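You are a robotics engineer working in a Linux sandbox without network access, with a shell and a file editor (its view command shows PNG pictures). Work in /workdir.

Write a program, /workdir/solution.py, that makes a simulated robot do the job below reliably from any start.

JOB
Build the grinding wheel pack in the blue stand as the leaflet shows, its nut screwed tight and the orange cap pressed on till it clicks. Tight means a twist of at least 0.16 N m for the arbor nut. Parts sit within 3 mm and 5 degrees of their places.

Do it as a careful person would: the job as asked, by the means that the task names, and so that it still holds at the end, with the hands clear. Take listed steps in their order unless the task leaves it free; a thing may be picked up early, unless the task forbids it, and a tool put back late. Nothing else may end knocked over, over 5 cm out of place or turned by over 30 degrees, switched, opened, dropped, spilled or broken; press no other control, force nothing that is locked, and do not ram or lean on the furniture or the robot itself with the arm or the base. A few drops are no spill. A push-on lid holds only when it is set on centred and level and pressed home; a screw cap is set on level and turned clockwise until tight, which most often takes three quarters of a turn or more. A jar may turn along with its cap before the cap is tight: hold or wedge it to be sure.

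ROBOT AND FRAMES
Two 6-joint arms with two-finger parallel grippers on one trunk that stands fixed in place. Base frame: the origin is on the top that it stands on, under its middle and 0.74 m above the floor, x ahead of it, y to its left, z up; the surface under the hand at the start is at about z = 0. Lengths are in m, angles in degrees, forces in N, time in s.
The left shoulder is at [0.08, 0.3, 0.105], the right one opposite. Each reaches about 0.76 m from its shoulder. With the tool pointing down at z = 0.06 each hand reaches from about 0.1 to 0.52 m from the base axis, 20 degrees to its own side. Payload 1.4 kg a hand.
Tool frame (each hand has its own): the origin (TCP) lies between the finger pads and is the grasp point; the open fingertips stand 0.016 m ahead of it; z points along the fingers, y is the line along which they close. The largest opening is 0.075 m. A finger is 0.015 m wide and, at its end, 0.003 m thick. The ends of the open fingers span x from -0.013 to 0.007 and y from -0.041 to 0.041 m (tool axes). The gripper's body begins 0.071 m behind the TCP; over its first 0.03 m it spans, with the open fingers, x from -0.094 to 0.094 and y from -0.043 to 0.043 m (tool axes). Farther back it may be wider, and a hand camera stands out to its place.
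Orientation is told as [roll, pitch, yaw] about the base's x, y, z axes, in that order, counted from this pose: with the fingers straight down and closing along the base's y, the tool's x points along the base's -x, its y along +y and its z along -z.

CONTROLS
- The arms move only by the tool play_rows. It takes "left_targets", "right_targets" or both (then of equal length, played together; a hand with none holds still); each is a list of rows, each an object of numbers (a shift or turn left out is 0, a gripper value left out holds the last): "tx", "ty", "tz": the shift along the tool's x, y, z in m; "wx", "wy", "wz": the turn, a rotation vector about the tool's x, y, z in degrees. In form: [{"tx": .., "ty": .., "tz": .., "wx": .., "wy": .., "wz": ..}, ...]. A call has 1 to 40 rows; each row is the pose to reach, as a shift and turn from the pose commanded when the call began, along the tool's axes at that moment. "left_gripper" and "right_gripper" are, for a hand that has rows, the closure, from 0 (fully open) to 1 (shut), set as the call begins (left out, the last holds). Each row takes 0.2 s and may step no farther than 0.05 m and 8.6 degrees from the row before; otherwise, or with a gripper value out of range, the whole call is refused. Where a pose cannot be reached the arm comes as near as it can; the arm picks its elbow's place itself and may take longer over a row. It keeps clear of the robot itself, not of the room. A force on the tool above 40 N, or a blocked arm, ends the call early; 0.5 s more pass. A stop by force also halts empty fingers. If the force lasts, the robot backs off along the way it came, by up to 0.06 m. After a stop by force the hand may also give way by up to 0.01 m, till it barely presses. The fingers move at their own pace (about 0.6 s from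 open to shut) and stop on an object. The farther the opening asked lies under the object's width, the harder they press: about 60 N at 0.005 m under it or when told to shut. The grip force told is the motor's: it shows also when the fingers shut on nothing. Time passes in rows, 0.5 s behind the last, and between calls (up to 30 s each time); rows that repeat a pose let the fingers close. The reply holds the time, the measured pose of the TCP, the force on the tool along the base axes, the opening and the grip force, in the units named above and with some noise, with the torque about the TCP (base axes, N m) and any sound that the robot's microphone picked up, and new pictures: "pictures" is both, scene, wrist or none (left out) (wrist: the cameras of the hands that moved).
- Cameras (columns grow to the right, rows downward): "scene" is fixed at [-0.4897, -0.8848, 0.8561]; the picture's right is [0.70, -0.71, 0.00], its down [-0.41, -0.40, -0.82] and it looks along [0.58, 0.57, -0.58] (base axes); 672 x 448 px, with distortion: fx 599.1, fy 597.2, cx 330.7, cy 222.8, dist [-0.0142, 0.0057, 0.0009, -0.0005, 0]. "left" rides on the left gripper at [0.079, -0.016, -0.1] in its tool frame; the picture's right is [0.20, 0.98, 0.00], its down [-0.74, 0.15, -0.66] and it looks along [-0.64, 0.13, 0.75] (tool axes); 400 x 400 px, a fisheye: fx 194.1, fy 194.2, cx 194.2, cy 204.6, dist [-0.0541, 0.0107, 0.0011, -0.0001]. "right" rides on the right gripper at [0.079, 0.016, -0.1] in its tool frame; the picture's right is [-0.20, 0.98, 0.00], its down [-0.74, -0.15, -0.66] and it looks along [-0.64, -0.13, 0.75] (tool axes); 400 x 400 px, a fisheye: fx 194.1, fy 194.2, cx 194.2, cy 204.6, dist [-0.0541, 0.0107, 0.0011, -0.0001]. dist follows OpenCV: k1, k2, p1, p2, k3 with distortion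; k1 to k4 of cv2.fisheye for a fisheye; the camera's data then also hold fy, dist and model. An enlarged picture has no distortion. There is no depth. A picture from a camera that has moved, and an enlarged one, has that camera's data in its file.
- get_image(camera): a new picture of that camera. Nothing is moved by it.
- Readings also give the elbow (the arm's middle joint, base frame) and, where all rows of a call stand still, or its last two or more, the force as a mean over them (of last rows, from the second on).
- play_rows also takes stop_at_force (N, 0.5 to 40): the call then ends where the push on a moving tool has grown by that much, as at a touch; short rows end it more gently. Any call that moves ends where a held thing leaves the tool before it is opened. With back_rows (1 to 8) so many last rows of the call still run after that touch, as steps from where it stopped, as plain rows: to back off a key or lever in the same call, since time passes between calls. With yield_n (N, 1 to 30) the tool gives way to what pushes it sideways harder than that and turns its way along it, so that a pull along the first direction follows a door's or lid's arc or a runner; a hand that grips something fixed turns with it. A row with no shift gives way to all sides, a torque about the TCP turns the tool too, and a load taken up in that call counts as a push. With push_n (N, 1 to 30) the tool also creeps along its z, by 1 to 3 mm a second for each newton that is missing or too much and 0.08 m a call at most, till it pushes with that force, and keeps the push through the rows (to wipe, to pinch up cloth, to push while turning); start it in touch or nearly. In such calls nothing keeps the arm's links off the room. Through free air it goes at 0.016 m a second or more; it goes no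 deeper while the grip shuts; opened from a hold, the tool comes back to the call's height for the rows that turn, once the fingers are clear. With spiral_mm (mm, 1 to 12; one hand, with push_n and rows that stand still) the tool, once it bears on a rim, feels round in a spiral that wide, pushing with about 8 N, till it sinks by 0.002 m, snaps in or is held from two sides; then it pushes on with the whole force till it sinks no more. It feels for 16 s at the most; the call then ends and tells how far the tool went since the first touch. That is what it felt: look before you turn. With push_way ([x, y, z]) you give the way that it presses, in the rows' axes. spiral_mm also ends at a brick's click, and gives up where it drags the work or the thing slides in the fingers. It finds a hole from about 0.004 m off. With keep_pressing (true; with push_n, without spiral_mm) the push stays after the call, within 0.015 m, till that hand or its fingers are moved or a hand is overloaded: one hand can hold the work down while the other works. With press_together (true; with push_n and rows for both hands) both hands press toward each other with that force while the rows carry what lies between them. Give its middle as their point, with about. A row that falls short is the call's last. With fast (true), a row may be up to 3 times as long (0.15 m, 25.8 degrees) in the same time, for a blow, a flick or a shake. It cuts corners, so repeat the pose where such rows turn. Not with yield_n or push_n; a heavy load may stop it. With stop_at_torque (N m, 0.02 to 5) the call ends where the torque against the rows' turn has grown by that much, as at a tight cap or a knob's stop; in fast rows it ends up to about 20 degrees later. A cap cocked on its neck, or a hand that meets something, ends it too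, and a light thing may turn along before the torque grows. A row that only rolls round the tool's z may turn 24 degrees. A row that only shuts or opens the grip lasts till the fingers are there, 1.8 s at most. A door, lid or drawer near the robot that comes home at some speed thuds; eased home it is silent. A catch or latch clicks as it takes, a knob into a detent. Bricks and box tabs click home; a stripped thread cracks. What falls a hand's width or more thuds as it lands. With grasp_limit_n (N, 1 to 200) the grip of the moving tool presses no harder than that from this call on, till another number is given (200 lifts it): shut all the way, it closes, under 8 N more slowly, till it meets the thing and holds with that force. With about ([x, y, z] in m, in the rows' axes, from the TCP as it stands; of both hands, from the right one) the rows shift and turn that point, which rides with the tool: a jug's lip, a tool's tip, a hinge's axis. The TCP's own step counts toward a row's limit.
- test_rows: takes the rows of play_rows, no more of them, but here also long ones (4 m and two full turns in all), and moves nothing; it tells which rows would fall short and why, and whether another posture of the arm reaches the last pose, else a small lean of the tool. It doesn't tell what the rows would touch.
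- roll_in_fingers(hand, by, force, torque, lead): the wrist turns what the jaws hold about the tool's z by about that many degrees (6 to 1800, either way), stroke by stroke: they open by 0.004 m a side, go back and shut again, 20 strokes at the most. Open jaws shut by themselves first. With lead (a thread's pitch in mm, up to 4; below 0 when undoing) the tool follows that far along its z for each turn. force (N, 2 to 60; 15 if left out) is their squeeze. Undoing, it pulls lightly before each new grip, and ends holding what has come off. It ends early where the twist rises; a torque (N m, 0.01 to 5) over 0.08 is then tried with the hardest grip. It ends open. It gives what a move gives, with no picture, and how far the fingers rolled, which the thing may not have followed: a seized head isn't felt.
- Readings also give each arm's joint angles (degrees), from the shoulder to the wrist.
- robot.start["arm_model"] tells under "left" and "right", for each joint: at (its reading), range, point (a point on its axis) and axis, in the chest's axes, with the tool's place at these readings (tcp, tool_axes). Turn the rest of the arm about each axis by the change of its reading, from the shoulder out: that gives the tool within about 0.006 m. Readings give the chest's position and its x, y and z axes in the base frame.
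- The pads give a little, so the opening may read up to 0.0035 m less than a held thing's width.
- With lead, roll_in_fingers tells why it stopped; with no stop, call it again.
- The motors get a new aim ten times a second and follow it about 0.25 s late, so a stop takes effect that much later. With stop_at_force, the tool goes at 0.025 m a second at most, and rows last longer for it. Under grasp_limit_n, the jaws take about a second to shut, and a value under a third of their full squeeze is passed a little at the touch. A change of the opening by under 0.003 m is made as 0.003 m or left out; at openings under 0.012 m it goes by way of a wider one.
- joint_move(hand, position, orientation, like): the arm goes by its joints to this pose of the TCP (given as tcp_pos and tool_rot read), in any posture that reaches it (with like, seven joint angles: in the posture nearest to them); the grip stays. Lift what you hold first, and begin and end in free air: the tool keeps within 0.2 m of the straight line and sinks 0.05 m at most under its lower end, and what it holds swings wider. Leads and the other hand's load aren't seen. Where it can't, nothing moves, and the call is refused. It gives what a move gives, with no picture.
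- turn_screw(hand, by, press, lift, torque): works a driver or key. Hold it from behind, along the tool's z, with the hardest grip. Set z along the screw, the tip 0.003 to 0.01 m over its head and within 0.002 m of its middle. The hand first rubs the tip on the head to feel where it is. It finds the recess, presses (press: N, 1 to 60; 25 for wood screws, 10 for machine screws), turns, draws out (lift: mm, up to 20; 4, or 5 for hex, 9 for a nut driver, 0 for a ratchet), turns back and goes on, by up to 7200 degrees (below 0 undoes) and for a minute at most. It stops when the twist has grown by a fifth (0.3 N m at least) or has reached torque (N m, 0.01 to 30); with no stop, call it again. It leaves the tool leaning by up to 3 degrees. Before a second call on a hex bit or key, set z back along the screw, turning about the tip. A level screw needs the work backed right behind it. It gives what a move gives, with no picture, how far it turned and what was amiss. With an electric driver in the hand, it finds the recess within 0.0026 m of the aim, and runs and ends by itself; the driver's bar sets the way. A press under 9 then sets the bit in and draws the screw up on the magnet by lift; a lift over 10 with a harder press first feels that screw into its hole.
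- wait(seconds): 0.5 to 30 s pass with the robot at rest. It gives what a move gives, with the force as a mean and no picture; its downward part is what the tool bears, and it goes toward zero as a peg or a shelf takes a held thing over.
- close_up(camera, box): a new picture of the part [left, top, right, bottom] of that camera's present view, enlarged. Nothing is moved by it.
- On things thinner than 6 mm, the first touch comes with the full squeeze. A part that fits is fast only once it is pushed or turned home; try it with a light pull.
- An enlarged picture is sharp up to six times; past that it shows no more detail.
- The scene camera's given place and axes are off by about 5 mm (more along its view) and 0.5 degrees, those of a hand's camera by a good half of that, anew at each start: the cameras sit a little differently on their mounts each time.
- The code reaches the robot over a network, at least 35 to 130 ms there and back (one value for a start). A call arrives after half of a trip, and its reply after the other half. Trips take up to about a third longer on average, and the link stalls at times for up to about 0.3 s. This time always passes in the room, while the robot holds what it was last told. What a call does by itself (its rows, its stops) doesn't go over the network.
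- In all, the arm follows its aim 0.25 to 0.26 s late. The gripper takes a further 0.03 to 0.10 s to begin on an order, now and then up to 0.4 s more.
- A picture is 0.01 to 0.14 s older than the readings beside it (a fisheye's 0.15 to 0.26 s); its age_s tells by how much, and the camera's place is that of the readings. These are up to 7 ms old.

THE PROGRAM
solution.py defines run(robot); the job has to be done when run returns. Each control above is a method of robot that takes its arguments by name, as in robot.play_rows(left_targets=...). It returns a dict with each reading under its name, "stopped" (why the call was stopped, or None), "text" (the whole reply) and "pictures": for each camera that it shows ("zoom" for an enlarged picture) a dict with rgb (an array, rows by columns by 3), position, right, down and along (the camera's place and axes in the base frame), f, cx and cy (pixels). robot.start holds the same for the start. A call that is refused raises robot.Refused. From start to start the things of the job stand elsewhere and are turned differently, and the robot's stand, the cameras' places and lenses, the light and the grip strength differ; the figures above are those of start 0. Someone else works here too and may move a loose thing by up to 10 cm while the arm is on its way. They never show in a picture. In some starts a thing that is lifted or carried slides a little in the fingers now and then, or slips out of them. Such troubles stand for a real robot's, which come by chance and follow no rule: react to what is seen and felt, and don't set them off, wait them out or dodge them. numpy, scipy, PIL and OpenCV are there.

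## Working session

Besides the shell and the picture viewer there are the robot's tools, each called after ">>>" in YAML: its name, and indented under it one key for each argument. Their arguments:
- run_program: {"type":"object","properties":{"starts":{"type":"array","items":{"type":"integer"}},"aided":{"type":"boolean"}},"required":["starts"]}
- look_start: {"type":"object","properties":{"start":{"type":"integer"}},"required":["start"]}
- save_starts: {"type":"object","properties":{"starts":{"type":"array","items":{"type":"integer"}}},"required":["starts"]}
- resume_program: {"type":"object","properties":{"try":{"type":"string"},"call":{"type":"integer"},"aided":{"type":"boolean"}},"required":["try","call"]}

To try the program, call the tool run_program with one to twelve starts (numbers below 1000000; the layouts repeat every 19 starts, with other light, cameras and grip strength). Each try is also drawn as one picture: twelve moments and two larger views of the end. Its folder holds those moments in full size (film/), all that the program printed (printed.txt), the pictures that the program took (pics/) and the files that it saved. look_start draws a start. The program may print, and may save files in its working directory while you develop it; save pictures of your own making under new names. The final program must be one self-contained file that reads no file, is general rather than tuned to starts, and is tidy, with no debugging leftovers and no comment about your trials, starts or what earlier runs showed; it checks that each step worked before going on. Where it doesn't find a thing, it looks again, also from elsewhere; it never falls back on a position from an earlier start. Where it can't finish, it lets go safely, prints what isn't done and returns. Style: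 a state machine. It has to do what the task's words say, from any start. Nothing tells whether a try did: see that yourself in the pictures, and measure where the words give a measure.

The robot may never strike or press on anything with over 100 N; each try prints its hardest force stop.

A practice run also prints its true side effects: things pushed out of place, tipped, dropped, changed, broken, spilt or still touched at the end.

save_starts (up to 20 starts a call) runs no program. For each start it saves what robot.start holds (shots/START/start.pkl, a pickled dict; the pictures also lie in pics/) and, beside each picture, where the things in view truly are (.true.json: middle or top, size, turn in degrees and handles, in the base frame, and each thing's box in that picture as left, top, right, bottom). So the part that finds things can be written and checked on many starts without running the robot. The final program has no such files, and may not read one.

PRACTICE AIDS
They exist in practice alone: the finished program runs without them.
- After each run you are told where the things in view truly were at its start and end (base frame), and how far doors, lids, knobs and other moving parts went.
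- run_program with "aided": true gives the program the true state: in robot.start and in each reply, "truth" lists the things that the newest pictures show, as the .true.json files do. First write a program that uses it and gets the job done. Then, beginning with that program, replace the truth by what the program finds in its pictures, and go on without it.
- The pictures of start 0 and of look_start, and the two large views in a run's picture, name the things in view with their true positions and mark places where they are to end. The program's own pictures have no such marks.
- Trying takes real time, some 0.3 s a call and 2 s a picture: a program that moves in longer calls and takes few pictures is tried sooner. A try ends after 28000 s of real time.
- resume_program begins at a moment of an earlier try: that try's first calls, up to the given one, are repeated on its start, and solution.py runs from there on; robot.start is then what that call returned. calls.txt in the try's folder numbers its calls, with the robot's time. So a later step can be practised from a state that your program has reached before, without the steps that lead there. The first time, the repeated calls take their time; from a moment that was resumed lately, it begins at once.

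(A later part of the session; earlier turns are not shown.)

```bash
cd /workdir/dev; cat room.py see.py
```

```text
# ---------------------------------------------------------------- keeping clear of things

Block = collections.namedtuple('Block', 'placed half is_round')


def cuboid(placed, low, high):
    low, high = np.array(low), np.array(high)
    return Block(placed @ pose(position=(low + high) / 2), (high - low) / 2, False)


def column(placed, radius, low, high):
    return cuboid(placed, [-radius, -radius, low], [radius, radius, high])._replace(is_round=True)


def gap_to(block, point):
    return float(np.linalg.norm(np.maximum(np.abs(apply(inverse(block.placed), point)) - block.half, 0)))


def top(block):
    return block.placed[2, 3] + np.abs(block.placed[2, :3]) @ block.half


def ball_row(start, end, radius, count):
    return np.column_stack([np.linspace(start, end, count), np.full(count, radius)])


def hand_balls(side, gap):
    """Balls (x, y, z, radius) that cover the hand, the more loosely the farther they are from the fingertips."""
    balls = [ball_row([85, 20 if side == 'right' else -20, -112], [10, 0, -120], 21, 4),
             ball_row([-44, 0, -125], [-44, 0, -170], 44, 2)]
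    balls += [ball_row([-84, y, z], [0, y, z], 14, 5) for y in (-33, -11, 11, 33) for z in (-83, -100)]
    for z, thick, radius in ((16, 3, 0), (12, 3.5, 0.5), (6, 4.5, 1.5), (-2, 6, 3), (-12, 8, 4), (-25, 13, 5), (-40, 19, 5), (-58, 26, 5)):
        for y in np.outer([1, -1], 500 * gap + np.array([radius, thick])).ravel():
            balls.append(ball_row([7, y, z], [z - 20, y, z], radius, min(6, 2 + (16 - z) // 4)))
    return np.concatenate(balls) / 1000


def load_balls(part, hold):
    if part is ARBOR:
        balls = ball_row(UP * 0.018, UP * 0.14, 0.02, 7)
    else:
        rim = compass(8) * (part.radius - part.height / 3) + UP * part.height / 2
        balls = np.column_stack([rim, np.full(8, part.height / 2)])
    return move_balls(hold, balls)


def move_balls(placed, balls):
    return np.column_stack([apply(placed, balls[:, :3]), balls[:, 3]])


LINK_BALLS = [ball_row([0.02, 0, 0.25], [0.02, 0, 0.369], 0.05, 3), ball_row([0.06, 0, 0.42], [0.265, 0, 0.429], 0.047, 6),
              ball_row([0.31, 0, 0.36], [0.34, 0, 0.355], 0.042, 2)]
SURROUNDINGS = [cuboid(np.eye(4), [-1, -2, -1], [2, 2, 0]), column(np.eye(4), 0.048, 0, 0.1),
                column(pose(rot([0, -0.31, 0]), UP * 0.08), 0.028, 0, 0.7)]
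SURROUNDINGS += [column(pose(position=base), 0.055, 0, 0.123) for base in BASES.values()]
SURROUNDINGS += [cuboid(pose(position=base), [-0.06, -0.092, 0], [0.036, 0.092, 0.05]) for base in BASES.values()]


class Space:
    """The free space of one arm among these blocks."""

    def __init__(self, side, blocks, hand):
        self.side, self.hand = side, hand
        self.into = np.array([inverse(block.placed)[:3] for block in blocks])
        self.half = np.array([block.half for block in blocks])[:, :, None]
        self.is_round = np.array([block.is_round for block in blocks])

    def clearance(self, q):
        return self.gaps(q).min() if margin(q) > 0.05 else -1.0

    def gaps(self, q):
        """The arm's distance to each block, and last the hand's distance to its own upper arm."""
        frames = chain(self.side, q)
        hand = move_balls(frames[-1] @ TOOL_AT_ZERO, self.hand)
        shoulder, elbow = apply(frames[1], JOINT_POINTS[1:3])
        upper, away = elbow - shoulder, hand[:, :3] - shoulder
        away -= np.outer(np.clip(away @ upper / (upper @ upper), 0, 1), upper)
        off_own_arm = (np.linalg.norm(away, axis=1) - hand[:, 3]).min() - 0.042
        return np.append(self.distances(np.concatenate([hand, *map(move_balls, frames[1:], LINK_BALLS)])), off_own_arm)

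    def distances(self, balls):
        local = np.abs(self.into[:, :, :3] @ balls[:, :3].T + self.into[:, :, 3:])
        local[self.is_round, 0] = np.hypot(local[self.is_round, 0], local[self.is_round, 1])
        local[self.is_round, 1] = 0.0
        beyond = local - self.half
        outside = np.maximum(beyond, 0)
        distance = np.sqrt((outside * outside).sum(1)) + np.minimum(beyond.max(1), 0)
        return (distance - balls[:, 3]).min(1)

    def room_at(self, tool):
        return self.clearance(ik(self.side, tool))

    def _stopovers(self, q):
        tool = fk(self.side, q)
        poses = [raised(tool, lift) for lift in (0.03, 0.08, 0.14)]
        poses.append(pose(tool_axes(q[0], 0.55), [*tool[:2, 3], 0.23]))
        poses += [pose(tool_axes(q[0], 0.5), BASES[self.side] + level(q[0]) * out + UP * height)
                  for out, height in ((0.22, 0.14), (0.25, 0.25), (0.35, 0.26))]
        scattered = [near for near in np.random.default_rng(0).normal(q, 0.3, (100, 6)) if 0.08 < fk(self.side, near)[2, 3] < 0.3]
        return [way for way in [*(ik(self.side, tool) for tool in poses), *scattered] if self.clearance(way) > 0.012]

    def route(self, start, goal):
        """Joint angles that lead from start to goal, by the shortest free way over some stopovers."""
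        ends = np.array([fk(self.side, q)[:3, 3] for q in (start, goal)])
        rooms = np.array([np.minimum(gaps, max(gaps.min(), 0.0)) - 0.002 for gaps in map(self.gaps, (start, goal))])

        def is_free(first, last):
            """The farther from both ends of the route, the more room is asked for."""
            for q in joint_line(self.side, first, last, 0.012, 0.1):
                away = np.linalg.norm(fk(self.side, q)[:3, 3] - ends, axis=1, keepdims=True)
                if np.any(self.gaps(q) < np.minimum(0.02, (rooms + 0.1 * away).min(0))):
                    return False
            return True

        if is_free(start, goal):
            return joint_line(self.side, start, goal, 0.03, 0.09)
        nodes = np.array([start, goal, *(way for q in (start, goal, (start + goal) / 2) for way in self._stopovers(q))])
        lengths = np.linalg.norm((nodes[:, None] - nodes) * [1, 1, 1, 0.5, 0.3, 0.2], axis=2) + 0.1
        queue, reached = [(0.0, 0.0, [0])], set()
        while queue:
            _, gone, way = heapq.heappop(queue)
            if way[-1] in reached or len(way) > 1 and not is_free(*nodes[way[-2:]]):
                continue
            if way[-1] == 1:
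                return [q for a, b in zip(way, way[1:]) for q in joint_line(self.side, nodes[a], nodes[b], 0.03, 0.09)]
            reached.add(way[-1])
            for node, length in enumerate(gone + lengths[way[-1]]):
                heapq.heappush(queue, (length + lengths[node, 1], length, way + [node]))
        raise NoWay('there is no free way')


def grasp_pose(part, heading, lean, lift=0.0):
    """The tool's pose in the frame of a part that it holds with the fingers' lowest corner just short of the axis."""
    axes = tool_axes(heading, lean)
    corner = axes @ [0.007, 0.0, 0.016]
    return pose(axes, UP * (part.pinch + lift) - level(heading) * np.interp(lean, [0, 0.7], [0.005, 0.001]) - corner)


def board_blocks(placed):
    pegs = [column(placed @ pose(position=peg), 0.01, -0.01, 0.005) for peg in PEGS]
    return [cuboid(placed, [-0.0875, -0.13, -0.01], [0.0875, 0.13, BOARD_TOP]), *pegs]


def holder_block(board, arbor):
    return cuboid(pose(board[:3, :3], arbor[:3, 3] * [1, 1, 0]), [-0.03, -0.03, 0], [0.03, 0.03, 0.029])


def leaflet_blocks(placed):
    """`placed` is the middle of the leaflet's front foot."""
    return [cuboid(placed, [0, -0.21, -0.01], [0.19, 0.21, 0.015]), cuboid(unspun(placed), [0.26, -2, -1], [1, 2, 1]),
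            cuboid(placed @ pose(rot([0, np.arctan(0.5), 0])), [0, -0.21, 0], [0.03, 0.21, 0.3])]


def part_blocks(part, placed):
    if part is ARBOR:
        return [column(placed, part.radius, 0, 0.04), column(placed, SHAFT_RADIUS, 0, part.height)]
    return [column(placed, part.radius, 0, part.height)]


def stand_blocks(placed, mounted):
    blocks = [cuboid(placed, [-0.07, -0.07, 0], [0.07, 0.07, 0.02]), column(placed, 0.03, 0, SOCKET_TOP)]
    blocks += [cuboid(unspun(placed), [-1, low, -1], [1, low + 1, 1]) for low in (TABLE_HALF_WIDTH, -TABLE_HALF_WIDTH - 1)]
    return blocks + [column(placed, block.half[0], 0, top(block)) for part in mounted
                     for block in part_blocks(part, raised(placed, part.seat))]


# ---------------------------------------------------------------- searching the table

CELL = 0.004
TABLE = np.stack(np.meshgrid(np.arange(-0.1, 0.8, CELL), np.arange(-0.85, 0.85, CELL), 0.0, indexing='ij'), -1)[:, :, 0]
FISHEYE_FIELD = np.radians(62)
SIGHT = 1.65


def hue_gap(hue, other):
    return np.abs((hue - other + 180) % 360 - 180)


def round_probes(inner, outer, height):
    rim = compass(10)
    return np.stack([rim * inner, rim * outer], 1) + UP * height


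def square_probes(half_x, half_y, spare):
    """Pairs of points just inside and just outside a level rectangle."""
    shares = np.linspace(-0.85, 0.85, 6)
    pairs = [[(side * (half_x + out), share * half_y, 0) for out in (-spare, spare)] for side in (-1, 1) for share in shares]
    pairs += [[(share * half_x, side * (half_y + out), 0) for out in (-spare, spare)] for side in (-1, 1) for share in shares]
    return np.array(pairs)


class Chart:
    """A hand camera's whole picture, laid out over the table."""

    def __init__(self, view):
        self.view, self.layers = view, {}
        self.hue, self.saturation, self.value = cv2.split(cv2.cvtColor(view.tone, cv2.COLOR_RGB2HSV))
        grid = np.stack(np.meshgrid(np.arange(2, view.size[0], 4), np.arange(2, view.size[1], 4)), -1)
        rays = view.rays(grid.reshape(-1, 2))
        hidden = rays[:, 2] < np.cos(FISHEYE_FIELD)
        for cover, where in view.covers:
            hidden |= nearest_solid(cover, where, rays) >= 0
        self.hidden = cv2.resize(hidden.reshape(grid.shape[:2]).astype(np.float32), tuple(view.size)) > 0

    def coloured(self, hue):
        return self.saturation * np.exp(-(hue_gap(self.hue, hue) / 18) ** 2) * np.minimum(self.value / 30, 1)

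    def dark(self):
        return -np.log(self.value + 10) - self.saturation / 2

    def pale(self):
        return np.log(self.value * (1 - self.saturation) + 10)

    def paper(self):
        return cv2.morphologyEx(self.pale(), cv2.MORPH_CLOSE, np.ones((9, 9)))

    def layer(self, likeness, height):
        """The likeness as it shows at this height over every place on the table; nan where that is hidden."""
        height = round(height, 2)
        if height not in self.layers:
            self.layers[height] = self.view.pixels(apply(inverse(self.view.frame), TABLE + UP * height)).astype(np.float32)
        likeness = np.where(self.hidden, np.nan, likeness).astype(np.float32)
        return cv2.remap(likeness, self.layers[height], None, cv2.INTER_LINEAR, borderValue=np.nan)

    def scores(self, likeness, probes):
        """For every place on the table: how much the likeness falls from the inner probes to the outer ones."""
        def probe(point):
            return np.roll(self.layer(likeness, point[2]), -np.round(point[:2] / CELL).astype(int), (0, 1))

        falls = np.nan_to_num([probe(inner) - probe(outer) for inner, outer in probes])
        return (falls / (np.abs(falls) + 0.2)).mean(0)

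    def spots_like(self, part):
        likeness = self.dark() if part.hue is None else self.coloured(part.hue)
        scores = self.scores(likeness, round_probes(0.8 * part.radius, part.radius + 0.012, 0.02))
        scores[np.linalg.norm(TABLE - self.view.frame[:3, 3], axis=2) > SIGHT * self.view.frame[2, 3]] = -1
        return [(score, raised(spot, 0.004)) for score, spot in peaks([scores], [0.0], 0.03, 2) if score > (0.6 if part is NUT else 0.35)]

    def shows(self, spot):
        seen = apply(inverse(self.view.frame), spot[:3, 3])
        return np.linalg.norm(seen) < min(1.4 * seen[2], SIGHT * self.view.frame[2, 3])

    def arbor_spots(self, boards):
        spots = filter(self.shows, [pose(position=peg) for board in boards for peg in apply(board, PEGS)])
        scored = [(slide_over(self.view, ARBOR.solids, inverse(self.view.frame) @ spot, 0.01)[0], spot) for spot in spots]
        return sorted(scored, key=lambda pair: -pair[0])[:1]

    def fallen_arbor_spots(self, lost_at, stand):
        """Poses all round where the arbor was lost that show against the table, not the fence; the nearer score higher."""
        eye, spots = self.view.frame[:3, 3], []
        for cell, (slope, within) in itertools.product(TABLE[::20, ::20].reshape(-1, 3), ((0.0, 0.12), (1.7, 0.25))):
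            tip = cell + UP * ARBOR.height * (slope == 0)
            backdrop = eye + (tip - eye) * eye[2] / (eye[2] - tip[2])
            spot = pose(position=cell)
            if apart(spot, lost_at) < within and self.shows(spot) and abs(backdrop[1] - stand[1, 3]) < TABLE_HALF_WIDTH - 0.03:
                spots.append((-apart(spot, lost_at), ARBOR.turned(spot, rot([slope, 0, 0]))))
        return spots


def peaks(scores, yaws, spacing, count):
    """The best (score, pose) pairs that lie apart, from one score table for each yaw."""
    best, turn, found = np.max(scores, 0), np.argmax(scores, 0), []
    for _ in range(count):
        cell = np.unravel_index(best.argmax(), best.shape)
        found.append((float(best[cell]), pose(rot(UP * yaws[turn[cell]]), TABLE[cell])))
        best[np.linalg.norm(TABLE - TABLE[cell], axis=2) < spacing] = -1
    return found


def outlines(charts, likeness, probes, yaws, spacing, count):
    """Where the charts together show an outline best."""
    yaws = np.radians(yaws)
    scores = [sum(chart.scores(likeness(chart), probes @ rot(UP * yaw).T) for chart in charts) for yaw in yaws]
    return [placed for _, placed in peaks(scores, yaws, spacing, count)]


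def stand_spots(chart):
    probes = square_probes(0.07, 0.07, 0.014) + UP * 0.01
    return outlines([chart], lambda chart: chart.coloured(STAND_HUE), probes, range(-40, 50, 10), 0.2, 2)


def joint_fit(charts, solids, guess):
    """A thing's pose on the table, from the chart that tells most about it, and how well it matches in all of them."""
    fits = [locate(chart.view, solids, guess, spread([0.008, 0.008, 0.001], [0.003, 0.003, 0.1]), (4, 3, 2, 1)) for chart in charts]
    weights = np.array([np.linalg.det(fit.information[:2, :2]) ** 0.5 for fit in fits])
    matches = np.array([fit.match for fit in fits])
    return on_table(fits[np.argmax(weights * matches ** 6)].placed), np.average(matches, weights=weights)


def find_boards(charts):
    probes = square_probes(0.0875, 0.13, 0.016) + UP * BOARD_TOP
    fits = [joint_fit(charts, BOARD, guess) for guess in outlines(charts, Chart.pale, probes, range(-90, 90, 15), 0.2, 2)]
    return [placed for placed, match in fits if match > 0.4]


def find_leaflets(charts):
    probes = (square_probes(0.148, 0.21, 0.02) + [0.148, 0, 0]) @ rot([0, -np.arctan(2), 0]).T
    fits = [joint_fit(charts, LEAFLET, guess) for guess in outlines(charts, Chart.paper, probes, range(-24, 25, 6), 0.05, 3)]
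    placed, match = max(fits, key=lambda fit: fit[1])
    return [placed] if match > 0.4 else []


def find_duster(charts):
    """Blocks over the broad patches that all charts show in the duster's colour."""
    seen = np.fmin.reduce([chart.layer(chart.coloured(DUSTER_HUE), 0.02) for chart in charts])
    patch = cv2.morphologyEx((seen > 0.25).astype(np.uint8), cv2.MORPH_OPEN, np.ones((11, 11)))
    strips = [TABLE[row:row + 6][patch[row:row + 6] > 0] for row in range(0, len(TABLE), 6)]
    return [cuboid(np.eye(4), cells.min(0), cells.max(0) + UP * 0.06) for cells in strips if len(cells)]


def colour_share(view, part, placed):
    """How much of what should be the part's coloured surface has its colour."""
    grid = np.stack(np.meshgrid(*(np.linspace(0, side - 1, 50) for side in view.size)), -1)
    rays = view.rays(grid.reshape(-1, 2))
    far = depths(part.solids, inverse(view.frame) @ placed, rays)
    shows = far[0] < np.min([*far[1:], *(depths(*cover, rays).min(0) for cover in view.covers)], 0)
    hue, saturation, value = cv2.cvtColor(view.sample(grid), cv2.COLOR_RGB2HSV).reshape(-1, 3)[shows].T
    if part.hue is not None:
        suits = np.exp(-(hue_gap(hue, part.hue) / 18) ** 2) * (saturation > 0.42)
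    else:
        suits = (saturation * value < 16) & (value < 90) if part is NUT else saturation < 0.35
    return float(suits.sum() / (len(suits) + 1))


def alike(part, other):
    return part is other or None not in (part.hue, other.hue) and hue_gap(part.hue, other.hue) < 20


def fallen_poses(part, spot):
    """The ways that a part may have come to rest at the spot after a fall."""
    slopes = [max(0.3, tilt(spot))] if part is ARBOR else np.arange(1, 5 if part.is_reversible else 9) * np.pi / 8
    poses = [placed for slope in slopes for placed in part.tipped(part.righted(spot), slope)]
    return [raised(placed, 0.006 - part.lowest(placed)) for placed in (spot, *poses)]


def identify(arm, parts, spot, least, fallen):
    """The one of these parts that a closer look shows near the spot, and its pose; None if it shows none."""
    poses = fallen_poses(fallen, spot) if fallen in parts else [spot]
    view = arm.zoom(np.concatenate([apply(placed, parts[0].outline(0.03)) for placed in poses]))
    fits = [(part, locate_part(view, part, poses[0], spread([0.012, 0.012, 0.006], 0.01 if part is ARBOR else 0.3))) for part in parts]
    if fallen in parts:
        fits.append((fallen, locate(view, fallen.solids, poses[0], spread([0.016, 0.016, 0.01], 0.1), others=poses[1:])))
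    found = None
    for part, (placed, _, match) in fits:
        score = match * colour_share(view, part, placed) - 0.06 * (tilt(placed) > 0.4 * part.tipping)
        if score > least and abs(part.lowest(placed) - 0.01) < 0.025:
            least, found = score, (part, unspun(placed))
    return found
```

```bash
cd /workdir/dev; sed -n 1,330p job.py
```

```text
# ---------------------------------------------------------------- what is known of the bench, and moving about on it

HOVER, SEAT_PLAY = 0.012, 0.003
HIGH_VIEW, NEAR_VIEW, FAR_VIEW = (0.24, 0.22, 0.35), (0.19, 0.15, 0.0), (0.38, 0.2, 0.45)
# Where to aim beside the axis (ahead of the hand, to its left), by how often the part has caught.
AIMS = np.array([(-0.5, 0), (-1, 0), (-3, 0), (2.5, 0), (-0.5, 0), (-1, 2.5), (-1, -2.5), (-5.5, 0), (4.5, 0)]) / 1000
THREAD_START, THREAD_PITCH, STROKE, TIGHT = 0.168, 0.0015, np.radians(55), 0.16


def grip_width(part):
    return 2 * (SHAFT_RADIUS if part is ARBOR else part.radius)


def open_gap(part):
    return min(FULL_GAP, grip_width(part) + (0.03 if part is ARBOR else 0.014))


def footing(part, placed):
    """The frame that grasps are told in: the part's own, or a level one under the waist of a toppled part."""
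    if tilt(placed) < TOPPLED:
        return placed
    return pose(position=apply(placed, UP * part.waist) - UP * (part.pinch + 0.002 + 0.006 * np.sin(tilt(placed))))


class Grasp(collections.namedtuple('Grasp', 'arm part heading lean lift roll')):
    def tool(self, placed, above=0.0):
        rolled = footing(self.part, placed) @ pose(rot(self.roll * level(self.heading)), UP * self.part.height / 2)
        return rolled @ grasp_pose(self.part, self.heading, self.lean, self.lift + above - self.part.height / 2)

    def approach(self, placed):
        return self.tool(placed, self.part.height - self.part.pinch + 0.025)

    def is_like(self, other, angle):
        return self.arm is other.arm and abs(self.heading - other.heading) < 2 * angle and abs(self.lean - other.lean) < angle


def centred(part, hold):
    """The part's pose in the hand once the fingers have drawn it square to their middle."""
    pinch = pose(position=UP * max(part.pinch, part.height / 2))
    held, flat = hold @ pinch, np.array([1, 0, 1])
    return pose(swing(held[:3, 2], unit(held[:3, 2] * flat)) @ held[:3, :3], held[:3, 3] * flat) @ inverse(pinch)


def station(arm, heading, out, height, lean, turn=0.0):
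    return pose(tool_axes(heading + turn, lean), BASES[arm.side] + level(heading) * out + UP * height)


class Bench:
    def __init__(self, robot):
        self.robot = robot
        self.arms = [Arm(robot, side) for side in BASES]
        self.arms[1].other, self.arms[0].other = self.arms
        self.stand = self.axis = self.handled = None
        self.height, self.turn, self.catches = 0.0, 0.0, 0
        self.boards, self.leaflets, self.duster, self.holder = [], [], [], []
        self.lying, self.last_seen, self.mounted, self.tried = {}, {}, [], []

    @property
    def left(self):
        return PACK[len(self.mounted):]

    @property
    def part(self):
        return self.left[0]

    def blocks(self, without=None):
        blocks = SURROUNDINGS + self.duster + self.holder
        blocks += [block for board in self.boards for block in board_blocks(board)]
        blocks += [block for leaflet in self.leaflets for block in leaflet_blocks(leaflet)]
        blocks += [block for part, placed in self.lying.items() if part is not without for block in part_blocks(part, placed)]
        return blocks + (stand_blocks(self.stand, self.mounted) if self.stand is not None else [])

    def space(self, arm, gap=None, without=None, alone=False):
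        blocks, hand = self.blocks(without), hand_balls(arm.side, arm.gap if gap is None else gap)
        if not alone:
            other = arm.other
            blocks.append(cuboid(other.tool, [-0.1, -0.05, -0.22], [0.1, 0.05, 0.016]))
            blocks.append(cuboid(chain(other.side, other.q)[2], [-0.03, -0.06, 0.32], [0.31, 0.06, 0.47]))
            if arm.part:
                hand = np.concatenate([hand, load_balls(arm.part, arm.hold)])
        return Space(arm.side, blocks, hand)

    def travel(self, tool, gap=None):
        arm = self.arm
        arm.follow(self.space(arm, gap).route(arm.q, reach(arm.side, tool)), gap)

    def park(self):
        arm, space = self.arm, self.space(self.arm)
        poses = [station(arm, np.sign(BASES[arm.side][1]) * heading, 0.23, 0.25, 0.5) for heading in (0.9, 0.6, 0.3, 0.0)]
        self.travel(max(poses, key=lambda tool: min(space.room_at(tool), 0.02)), FULL_GAP)

    def use(self, arm):
        if arm is not self.arm:
            self.park()
        self.arm = arm
        return arm

    def tour(self, stations):
        """Bring a hand to each of these (arm, pose) pairs that is free."""
        for arm, tool in stations:
            if self.space(arm, FULL_GAP, alone=True).room_at(tool) > 0.005:
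                with contextlib.suppress(NoWay):
                    self.use(arm)
                    self.travel(tool, FULL_GAP)
                    yield arm

    def outlooks(self, *views, shift=0.0):
        return [(arm, station(arm, (heading + shift) * (-1) ** k, *view))
                for k, view in enumerate(views) for arm in self.arms for heading in np.linspace(-1.25, 1.25, 5)]

    def pack_solids(self):
        return STAND + [solid for part in self.mounted for solid in part.lifted(part.seat)]

    def chart(self):
        view = self.arm.picture()
        view.covers += [(LEAFLET, inverse(view.frame) @ leaflet) for leaflet in self.leaflets]
        if self.mounted:
            view.covers.append((PACK_COVER, inverse(view.frame) @ self.stand))
        return Chart(view)

    def look_at(self, part, guess, doubt, covers=()):
        view = self.arm.zoom(apply(guess, part.outline(0.006 + 2 * np.sqrt(doubt[0, 0]) + part.height * np.sqrt(doubt[3, 3]))))
        view.covers += [(solids, inverse(view.frame) @ placed) for solids, placed in covers]
        fit = locate_part(view, part, guess, doubt)
        if fit.match < 0.37 or colour_share(view, part, fit.placed) < 0.5:
            raise Lost(f'the {part.name} is not where it was expected')
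        return unspun(fit.placed)

    def look_at_load(self, turn=0.08):
        """See how the held part sits in the fingers, where it may have slid."""
        arm = self.arm
        guess = arm.tool @ centred(arm.part, arm.hold)
        try:
            placed = self.look_at(arm.part, guess, spread(0.003, turn))
        except Lost:
            placed = self.look_at(arm.part, guess, spread(0.007, 0.3))
        arm.hold = inverse(arm.tool) @ placed

    def look_at_stand(self):
        arm = self.arm
        view = arm.zoom(apply(self.stand, STAND_CORNERS))
        view.covers.append((self.part.solids, inverse(view.frame) @ (arm.load if arm.part else raised(self.stand, self.part.seat))))
        fit = locate(view, self.pack_solids(), self.stand, spread(0.005, [0.005, 0.005, 0.03]), (12, 6, 3, 1.5, 1))
        if fit.match < 0.4:
            self.find_stand()
            raise Setback('the stand is not where it was')
        self.axis, self.stand = fit.placed, on_table(fit.placed)

    def find_stand(self):
        for spot in stand_spots(Chart(self.arm.picture())):
            fit = locate(self.arm.zoom(apply(spot, STAND_CORNERS)), self.pack_solids(), spot, spread(0.02, [0.02, 0.02, 0.1]), COARSE_TO_FINE)
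            if fit.match > 0.45:
                self.stand = on_table(fit.placed)
                return

    def look_on_arbor(self, part):
        """Where the part is: on its seat, or else stuck somewhere above it."""
        guesses = [(part.seat, spread([0.002, 0.002, 0.005], 0.03))]
        heights = [part.seat + 0.008] if part is ARBOR else np.arange(part.seat + 0.008, ARBOR_TIP + 0.008, 0.015)
        for height, doubt in guesses + [(height, spread([0.003, 0.003, 0.008], 0.3)) for height in heights]:
            with contextlib.suppress(Lost):
                placed = self.look_at(part, self.axis @ pose(position=UP * height), doubt, [(self.pack_solids(), self.axis)])
                if placed[2, 3] - self.axis[2, 3] > part.seat - SEAT_PLAY:
                    return placed
        raise Lost(f'the {part.name} is not on the stand')

    def is_taken(self, spot, sought):
        """Whether a known part lies at the spot. Only the handled part may have fallen onto another."""
        return any(apart(spot, placed) < part.radius + 0.01 for part, placed in self.lying.items()
                   if sought is not self.handled or alike(part, sought))

    def scan(self):
        """Look for the missing parts from where the hand is."""
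        chart, missing = self.chart(), [part for part in self.left if part not in self.lying]
        spots = [(*spot, part) for part in missing if part is not ARBOR for spot in chart.spots_like(part)]
        if ARBOR in missing:
            places = chart.fallen_arbor_spots(self.last_seen[ARBOR], self.stand) if self.handled else chart.arbor_spots(self.boards)
            spots += [(*spot, ARBOR) for spot in places]
        looked = []
        for _, spot, part in sorted(spots, key=lambda spot: -spot[0]):
            off_duster = min((gap_to(block, spot[:3, 3]) for block in self.duster), default=1.0)
            if part in self.lying or not off_duster or self.is_taken(spot, part) or any(np.allclose(spot, other, atol=0.015) and alike(part, kind) for other, kind in looked):
                continue
            looked.append((spot, part))
            kin = [part] + [other for other in self.left if other is not part and alike(part, other)]
            found = identify(self.arm, kin, spot, 0.45 if off_duster > 0.05 else 0.55, self.handled)
            if found and not self.is_taken(found[1], part):
                twins = [other for other in self.left if other.sections == found[0].sections]
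                self.note(min(twins, key=lambda twin: twin in self.lying), found[1])

    def note(self, part, placed):
        self.lying[part] = self.last_seen[part] = placed
        if part is ARBOR and not self.handled:
            self.holder = [holder_block(board, placed) for board in self.boards if apart(board, placed) < 0.11] or self.holder
        return placed

    def entry(self, part):
        return raised(self.stand, (SOCKET_TOP if part is ARBOR else ARBOR_TIP) + HOVER)

    def can_mount(self, space, part, hold, spare):
        """Whether a hand that holds the part like this can bring it over the stand."""
        lean = np.degrees(lean_of(hold))
        above = raised(self.entry(part), 0.006 + spare)
        return (abs(lean - 26) < 21 - 1000 * spare and (lean < 35 - 1000 * spare or part not in (NUT, CAP))
                and all(space.room_at(carrying(space.side, hold, above, turn)) > 0 for turn in ((-0.6, 0.6) if part is NUT else (0.0,))))

    def leans(self, arm, part):
        space = self.space(arm, grip_width(part), alone=True)
        return [lean for lean in range(10, 43, 2) if self.can_mount(space, part, inverse(grasp_pose(part, 0.0, np.radians(lean))), 0.004)]

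    def grasps(self, part, placed, arms):
        """The ways to take the part that touch nothing else, the best first."""
        options, spaces, axes = [], {}, footing(part, placed)[:3, :3]
        holds = [(lift, roll) for lift in np.arange(0, 0.009, 0.002) for roll in (0.0, 0.12, -0.12, 0.24, -0.24)
                 if part.pinch + lift + part.radius * abs(roll) < part.height - (0.002 if roll else 0.0035) and not (roll and part is ARBOR)]
        for arm in arms:
            space, mounting = self.space(arm, open_gap(part), part, alone=True), self.leans(arm, part)
            spaces[arm] = space, Space(arm.side, [block for block in self.blocks(part) if top(block) > 0.09], space.hand)
            for turn in range(-120, 121, 10):
                heading = arm.bearing(placed[:3, 3]) + np.radians(turn)
                ahead, across, upward = placed[:3, 2] @ axes @ rot(UP * heading)
                if abs(across) > 0.12:
                    continue
                base = 0.25 * abs(turn) + 40 * np.linalg.norm(placed[:3, 3] - BASES[arm.side])
                base += 50 * sum(other.arm is arm and abs(other.heading - heading) < 0.4 for other in self.tried)
                for lean, (lift, roll) in itertools.product({*range(-54, 43, 6), *mounting[:1]}, holds):
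                    held = 2 * round((lean + np.degrees(np.arctan2(ahead, upward))) / 2)
                    held = (held + 180) % 360 - 180
                    cost = base + abs(held - part.lean) + 5000 * lift + 60 * (held not in mounting) + 250 * abs(roll)
                    cost += 4 * max(0, abs(held) - 54)
                    options.append((cost, len(options), False, Grasp(arm, part, heading, np.radians(lean), lift, roll)))
        heapq.heapify(options)
        while options:
            cost, number, is_free, grasp = heapq.heappop(options)
            if is_free:
                yield grasp
                continue
            (space, among_tall), tool = spaces[grasp.arm], grasp.tool(placed)
            room = space.room_at(tool)
            if room > -0.006 and space.room_at(grasp.approach(placed)) > 0.003:
                aside = min(space.room_at(pose(position=0.004 * axes @ way) @ tool) for way in compass(4))
                off_tall = min(among_tall.room_at(grasp.tool(placed, above)) for above in (0.0, 0.01, 0.02, 0.03))
                cost += min(80, 15000 * max(0.0, 0.0005 - aside)) + 30000 * max(0.0, -0.001 - room)
                if off_tall > 0.002:
                    heapq.heappush(options, (cost + np.interp(off_tall, [0.002, 0.01, 0.025], [160, 30, 0]), number, True, grasp))

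    def come_to(self, part, placed, arms):
        """Bring a hand over the part for the best grasp that it can get to."""
        barred = []
        for grasp in itertools.islice(self.grasps(part, self.resting(part, placed), arms), 400):
            if any(grasp.is_like(other, 0.15) for other in barred):
                continue
            barred.append(grasp)
            arm = self.use(grasp.arm)
            if abs(arm.gap - open_gap(part)) > 0.004:
                arm.grip(open_gap(part))
            with contextlib.suppress(NoWay):
                path = self.space(arm).route(arm.q, reach(arm.side, grasp.approach(placed)))
                if arm.can_follow(path + straight(arm.side, grasp.approach(placed), grasp.tool(placed), 0.02)):
                    self.tried.append(grasp)
                    arm.follow(path)
                    return self.tried.pop()
        raise NoWay(f'no hand can get at the {part.name}')

    def resting(self, part, placed):
        """The part's pose, lifted out of the table or the board if it was seen to lie too low."""
        on_board = any(np.all(np.abs(apply(inverse(board), placed[:3, 3])[:2]) < [0.08, 0.122]) for board in self.boards)
        return raised(placed, max(0.0, BOARD_TOP * on_board - part.lowest(placed)))

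    def settings(self, part):
        """Poses to let the held part go in: level, else tipped so little that it rights itself, else on its side."""
        yield np.eye(4)
        lean = lean_of(self.arm.hold)
        for most, fall in ((0.65, 0.0), (0.85, 0.012), (1.2, 0.045)):
            slant = lean - np.clip(lean, -most, most)
            if 0 < abs(slant) < part.tipping - 0.1:
                yield pose(rot([0, slant, 0]), UP * (part.radius * abs(np.sin(slant)) + fall))
        yield pose(rot([0, np.copysign(np.pi / 2, lean), 0]), UP * part.radius)

    def plan_rest(self, part):
        """A free place where the holding arm can lay the part down and an arm can take it up for mounting."""
        giver, giving = self.arm, self.space(self.arm, open_gap(part))
        spots = [pose(position=(x, self.stand[1, 3] + y, 0)) for x in np.arange(0.1, 0.46, 0.02) for y in np.arange(-0.46, 0.47, 0.02)]
        spots += [pose(position=apply(board, [0, y, BOARD_TOP])) for board in self.boards for y in (-0.0425, 0.0425)]
        rim = np.column_stack([compass(12) * (part.radius + 0.02) + UP * 0.003, np.full(12, 0.002)])
        spots = [spot for spot in spots if giving.distances(move_balls(spot, np.concatenate([rim, rim * [0.4, 0.4, 1, 1]]))).min() > 0]
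        options = []
        for taker in self.arms:
            taking = self.space(taker, open_gap(part), alone=True)
            for lean, spot in itertools.product(self.leans(taker, part)[::3], spots):
                span = np.linalg.norm(spot[:3, 3] - BASES[taker.side])
                cost = abs(lean - part.lean) + 200 * abs(span - 0.32) + 30 * np.linalg.norm(spot[:3, 3] - giver.load[:3, 3])
                options.append((cost, taking, spot, spot @ grasp_pose(part, taker.bearing(spot[:3, 3]), np.radians(lean))))
        options.sort(key=lambda option: option[0])
        for target in self.settings(part):
            turns = sorted(np.radians([0, 30, -30, 60, -60, 100, -100]), key=lambda turn: target[0, 2] * np.cos(turn))
            for _, taking, spot, tool in options:
                if taking.room_at(raised(tool, 0.01)) > 0.006:
                    for turn in turns:
                        placed = spot @ pose(rot(UP * (giver.bearing(spot[:3, 3]) + turn))) @ target
                        if all(giving.room_at(giver.carrying(raised(placed, above), turn)) > 0.008 for above in (0.015, 0.025)):
                            return unspun(placed), turn
        raise Setback(f'there is no place to lay the {part.name} down')

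    def on_axis(self, height, turn=0.0):
        return self.arm.carrying(self.axis @ pose(position=UP * height), turn)

    @property
    def load_height(self):
        return (inverse(self.axis) @ self.arm.load)[2, 3]

    def hover(self, height, turn=0.0):
        """Bring the held part onto the axis at this height, and see that it is there."""
        arm = self.arm
        aim = rot(UP * (arm.bearing(self.stand[:3, 3]) + turn))[:, :2] @ AIMS[self.catches]
        arm.hold = inverse(arm.tool) @ pose(position=-aim) @ arm.load
        for _ in range(4):
            arm.settle(self.on_axis(height, turn), 0.001, 0.003)
            self.look_at_stand()
            if apart(arm.load, self.axis @ pose(position=UP * height)) < 0.0014:
                break

    def lower(self, height, at_least, turn=0.0):
        """Move the held part down the axis, a little at a time so that it never presses hard where it catches."""
        for stage in [*np.arange(self.load_height - 0.018, height + 0.004, -0.018), height]:
            self.arm.glide(self.on_axis(stage, turn), 0.003, free=False)
            if self.load_height > stage + 0.009:
```

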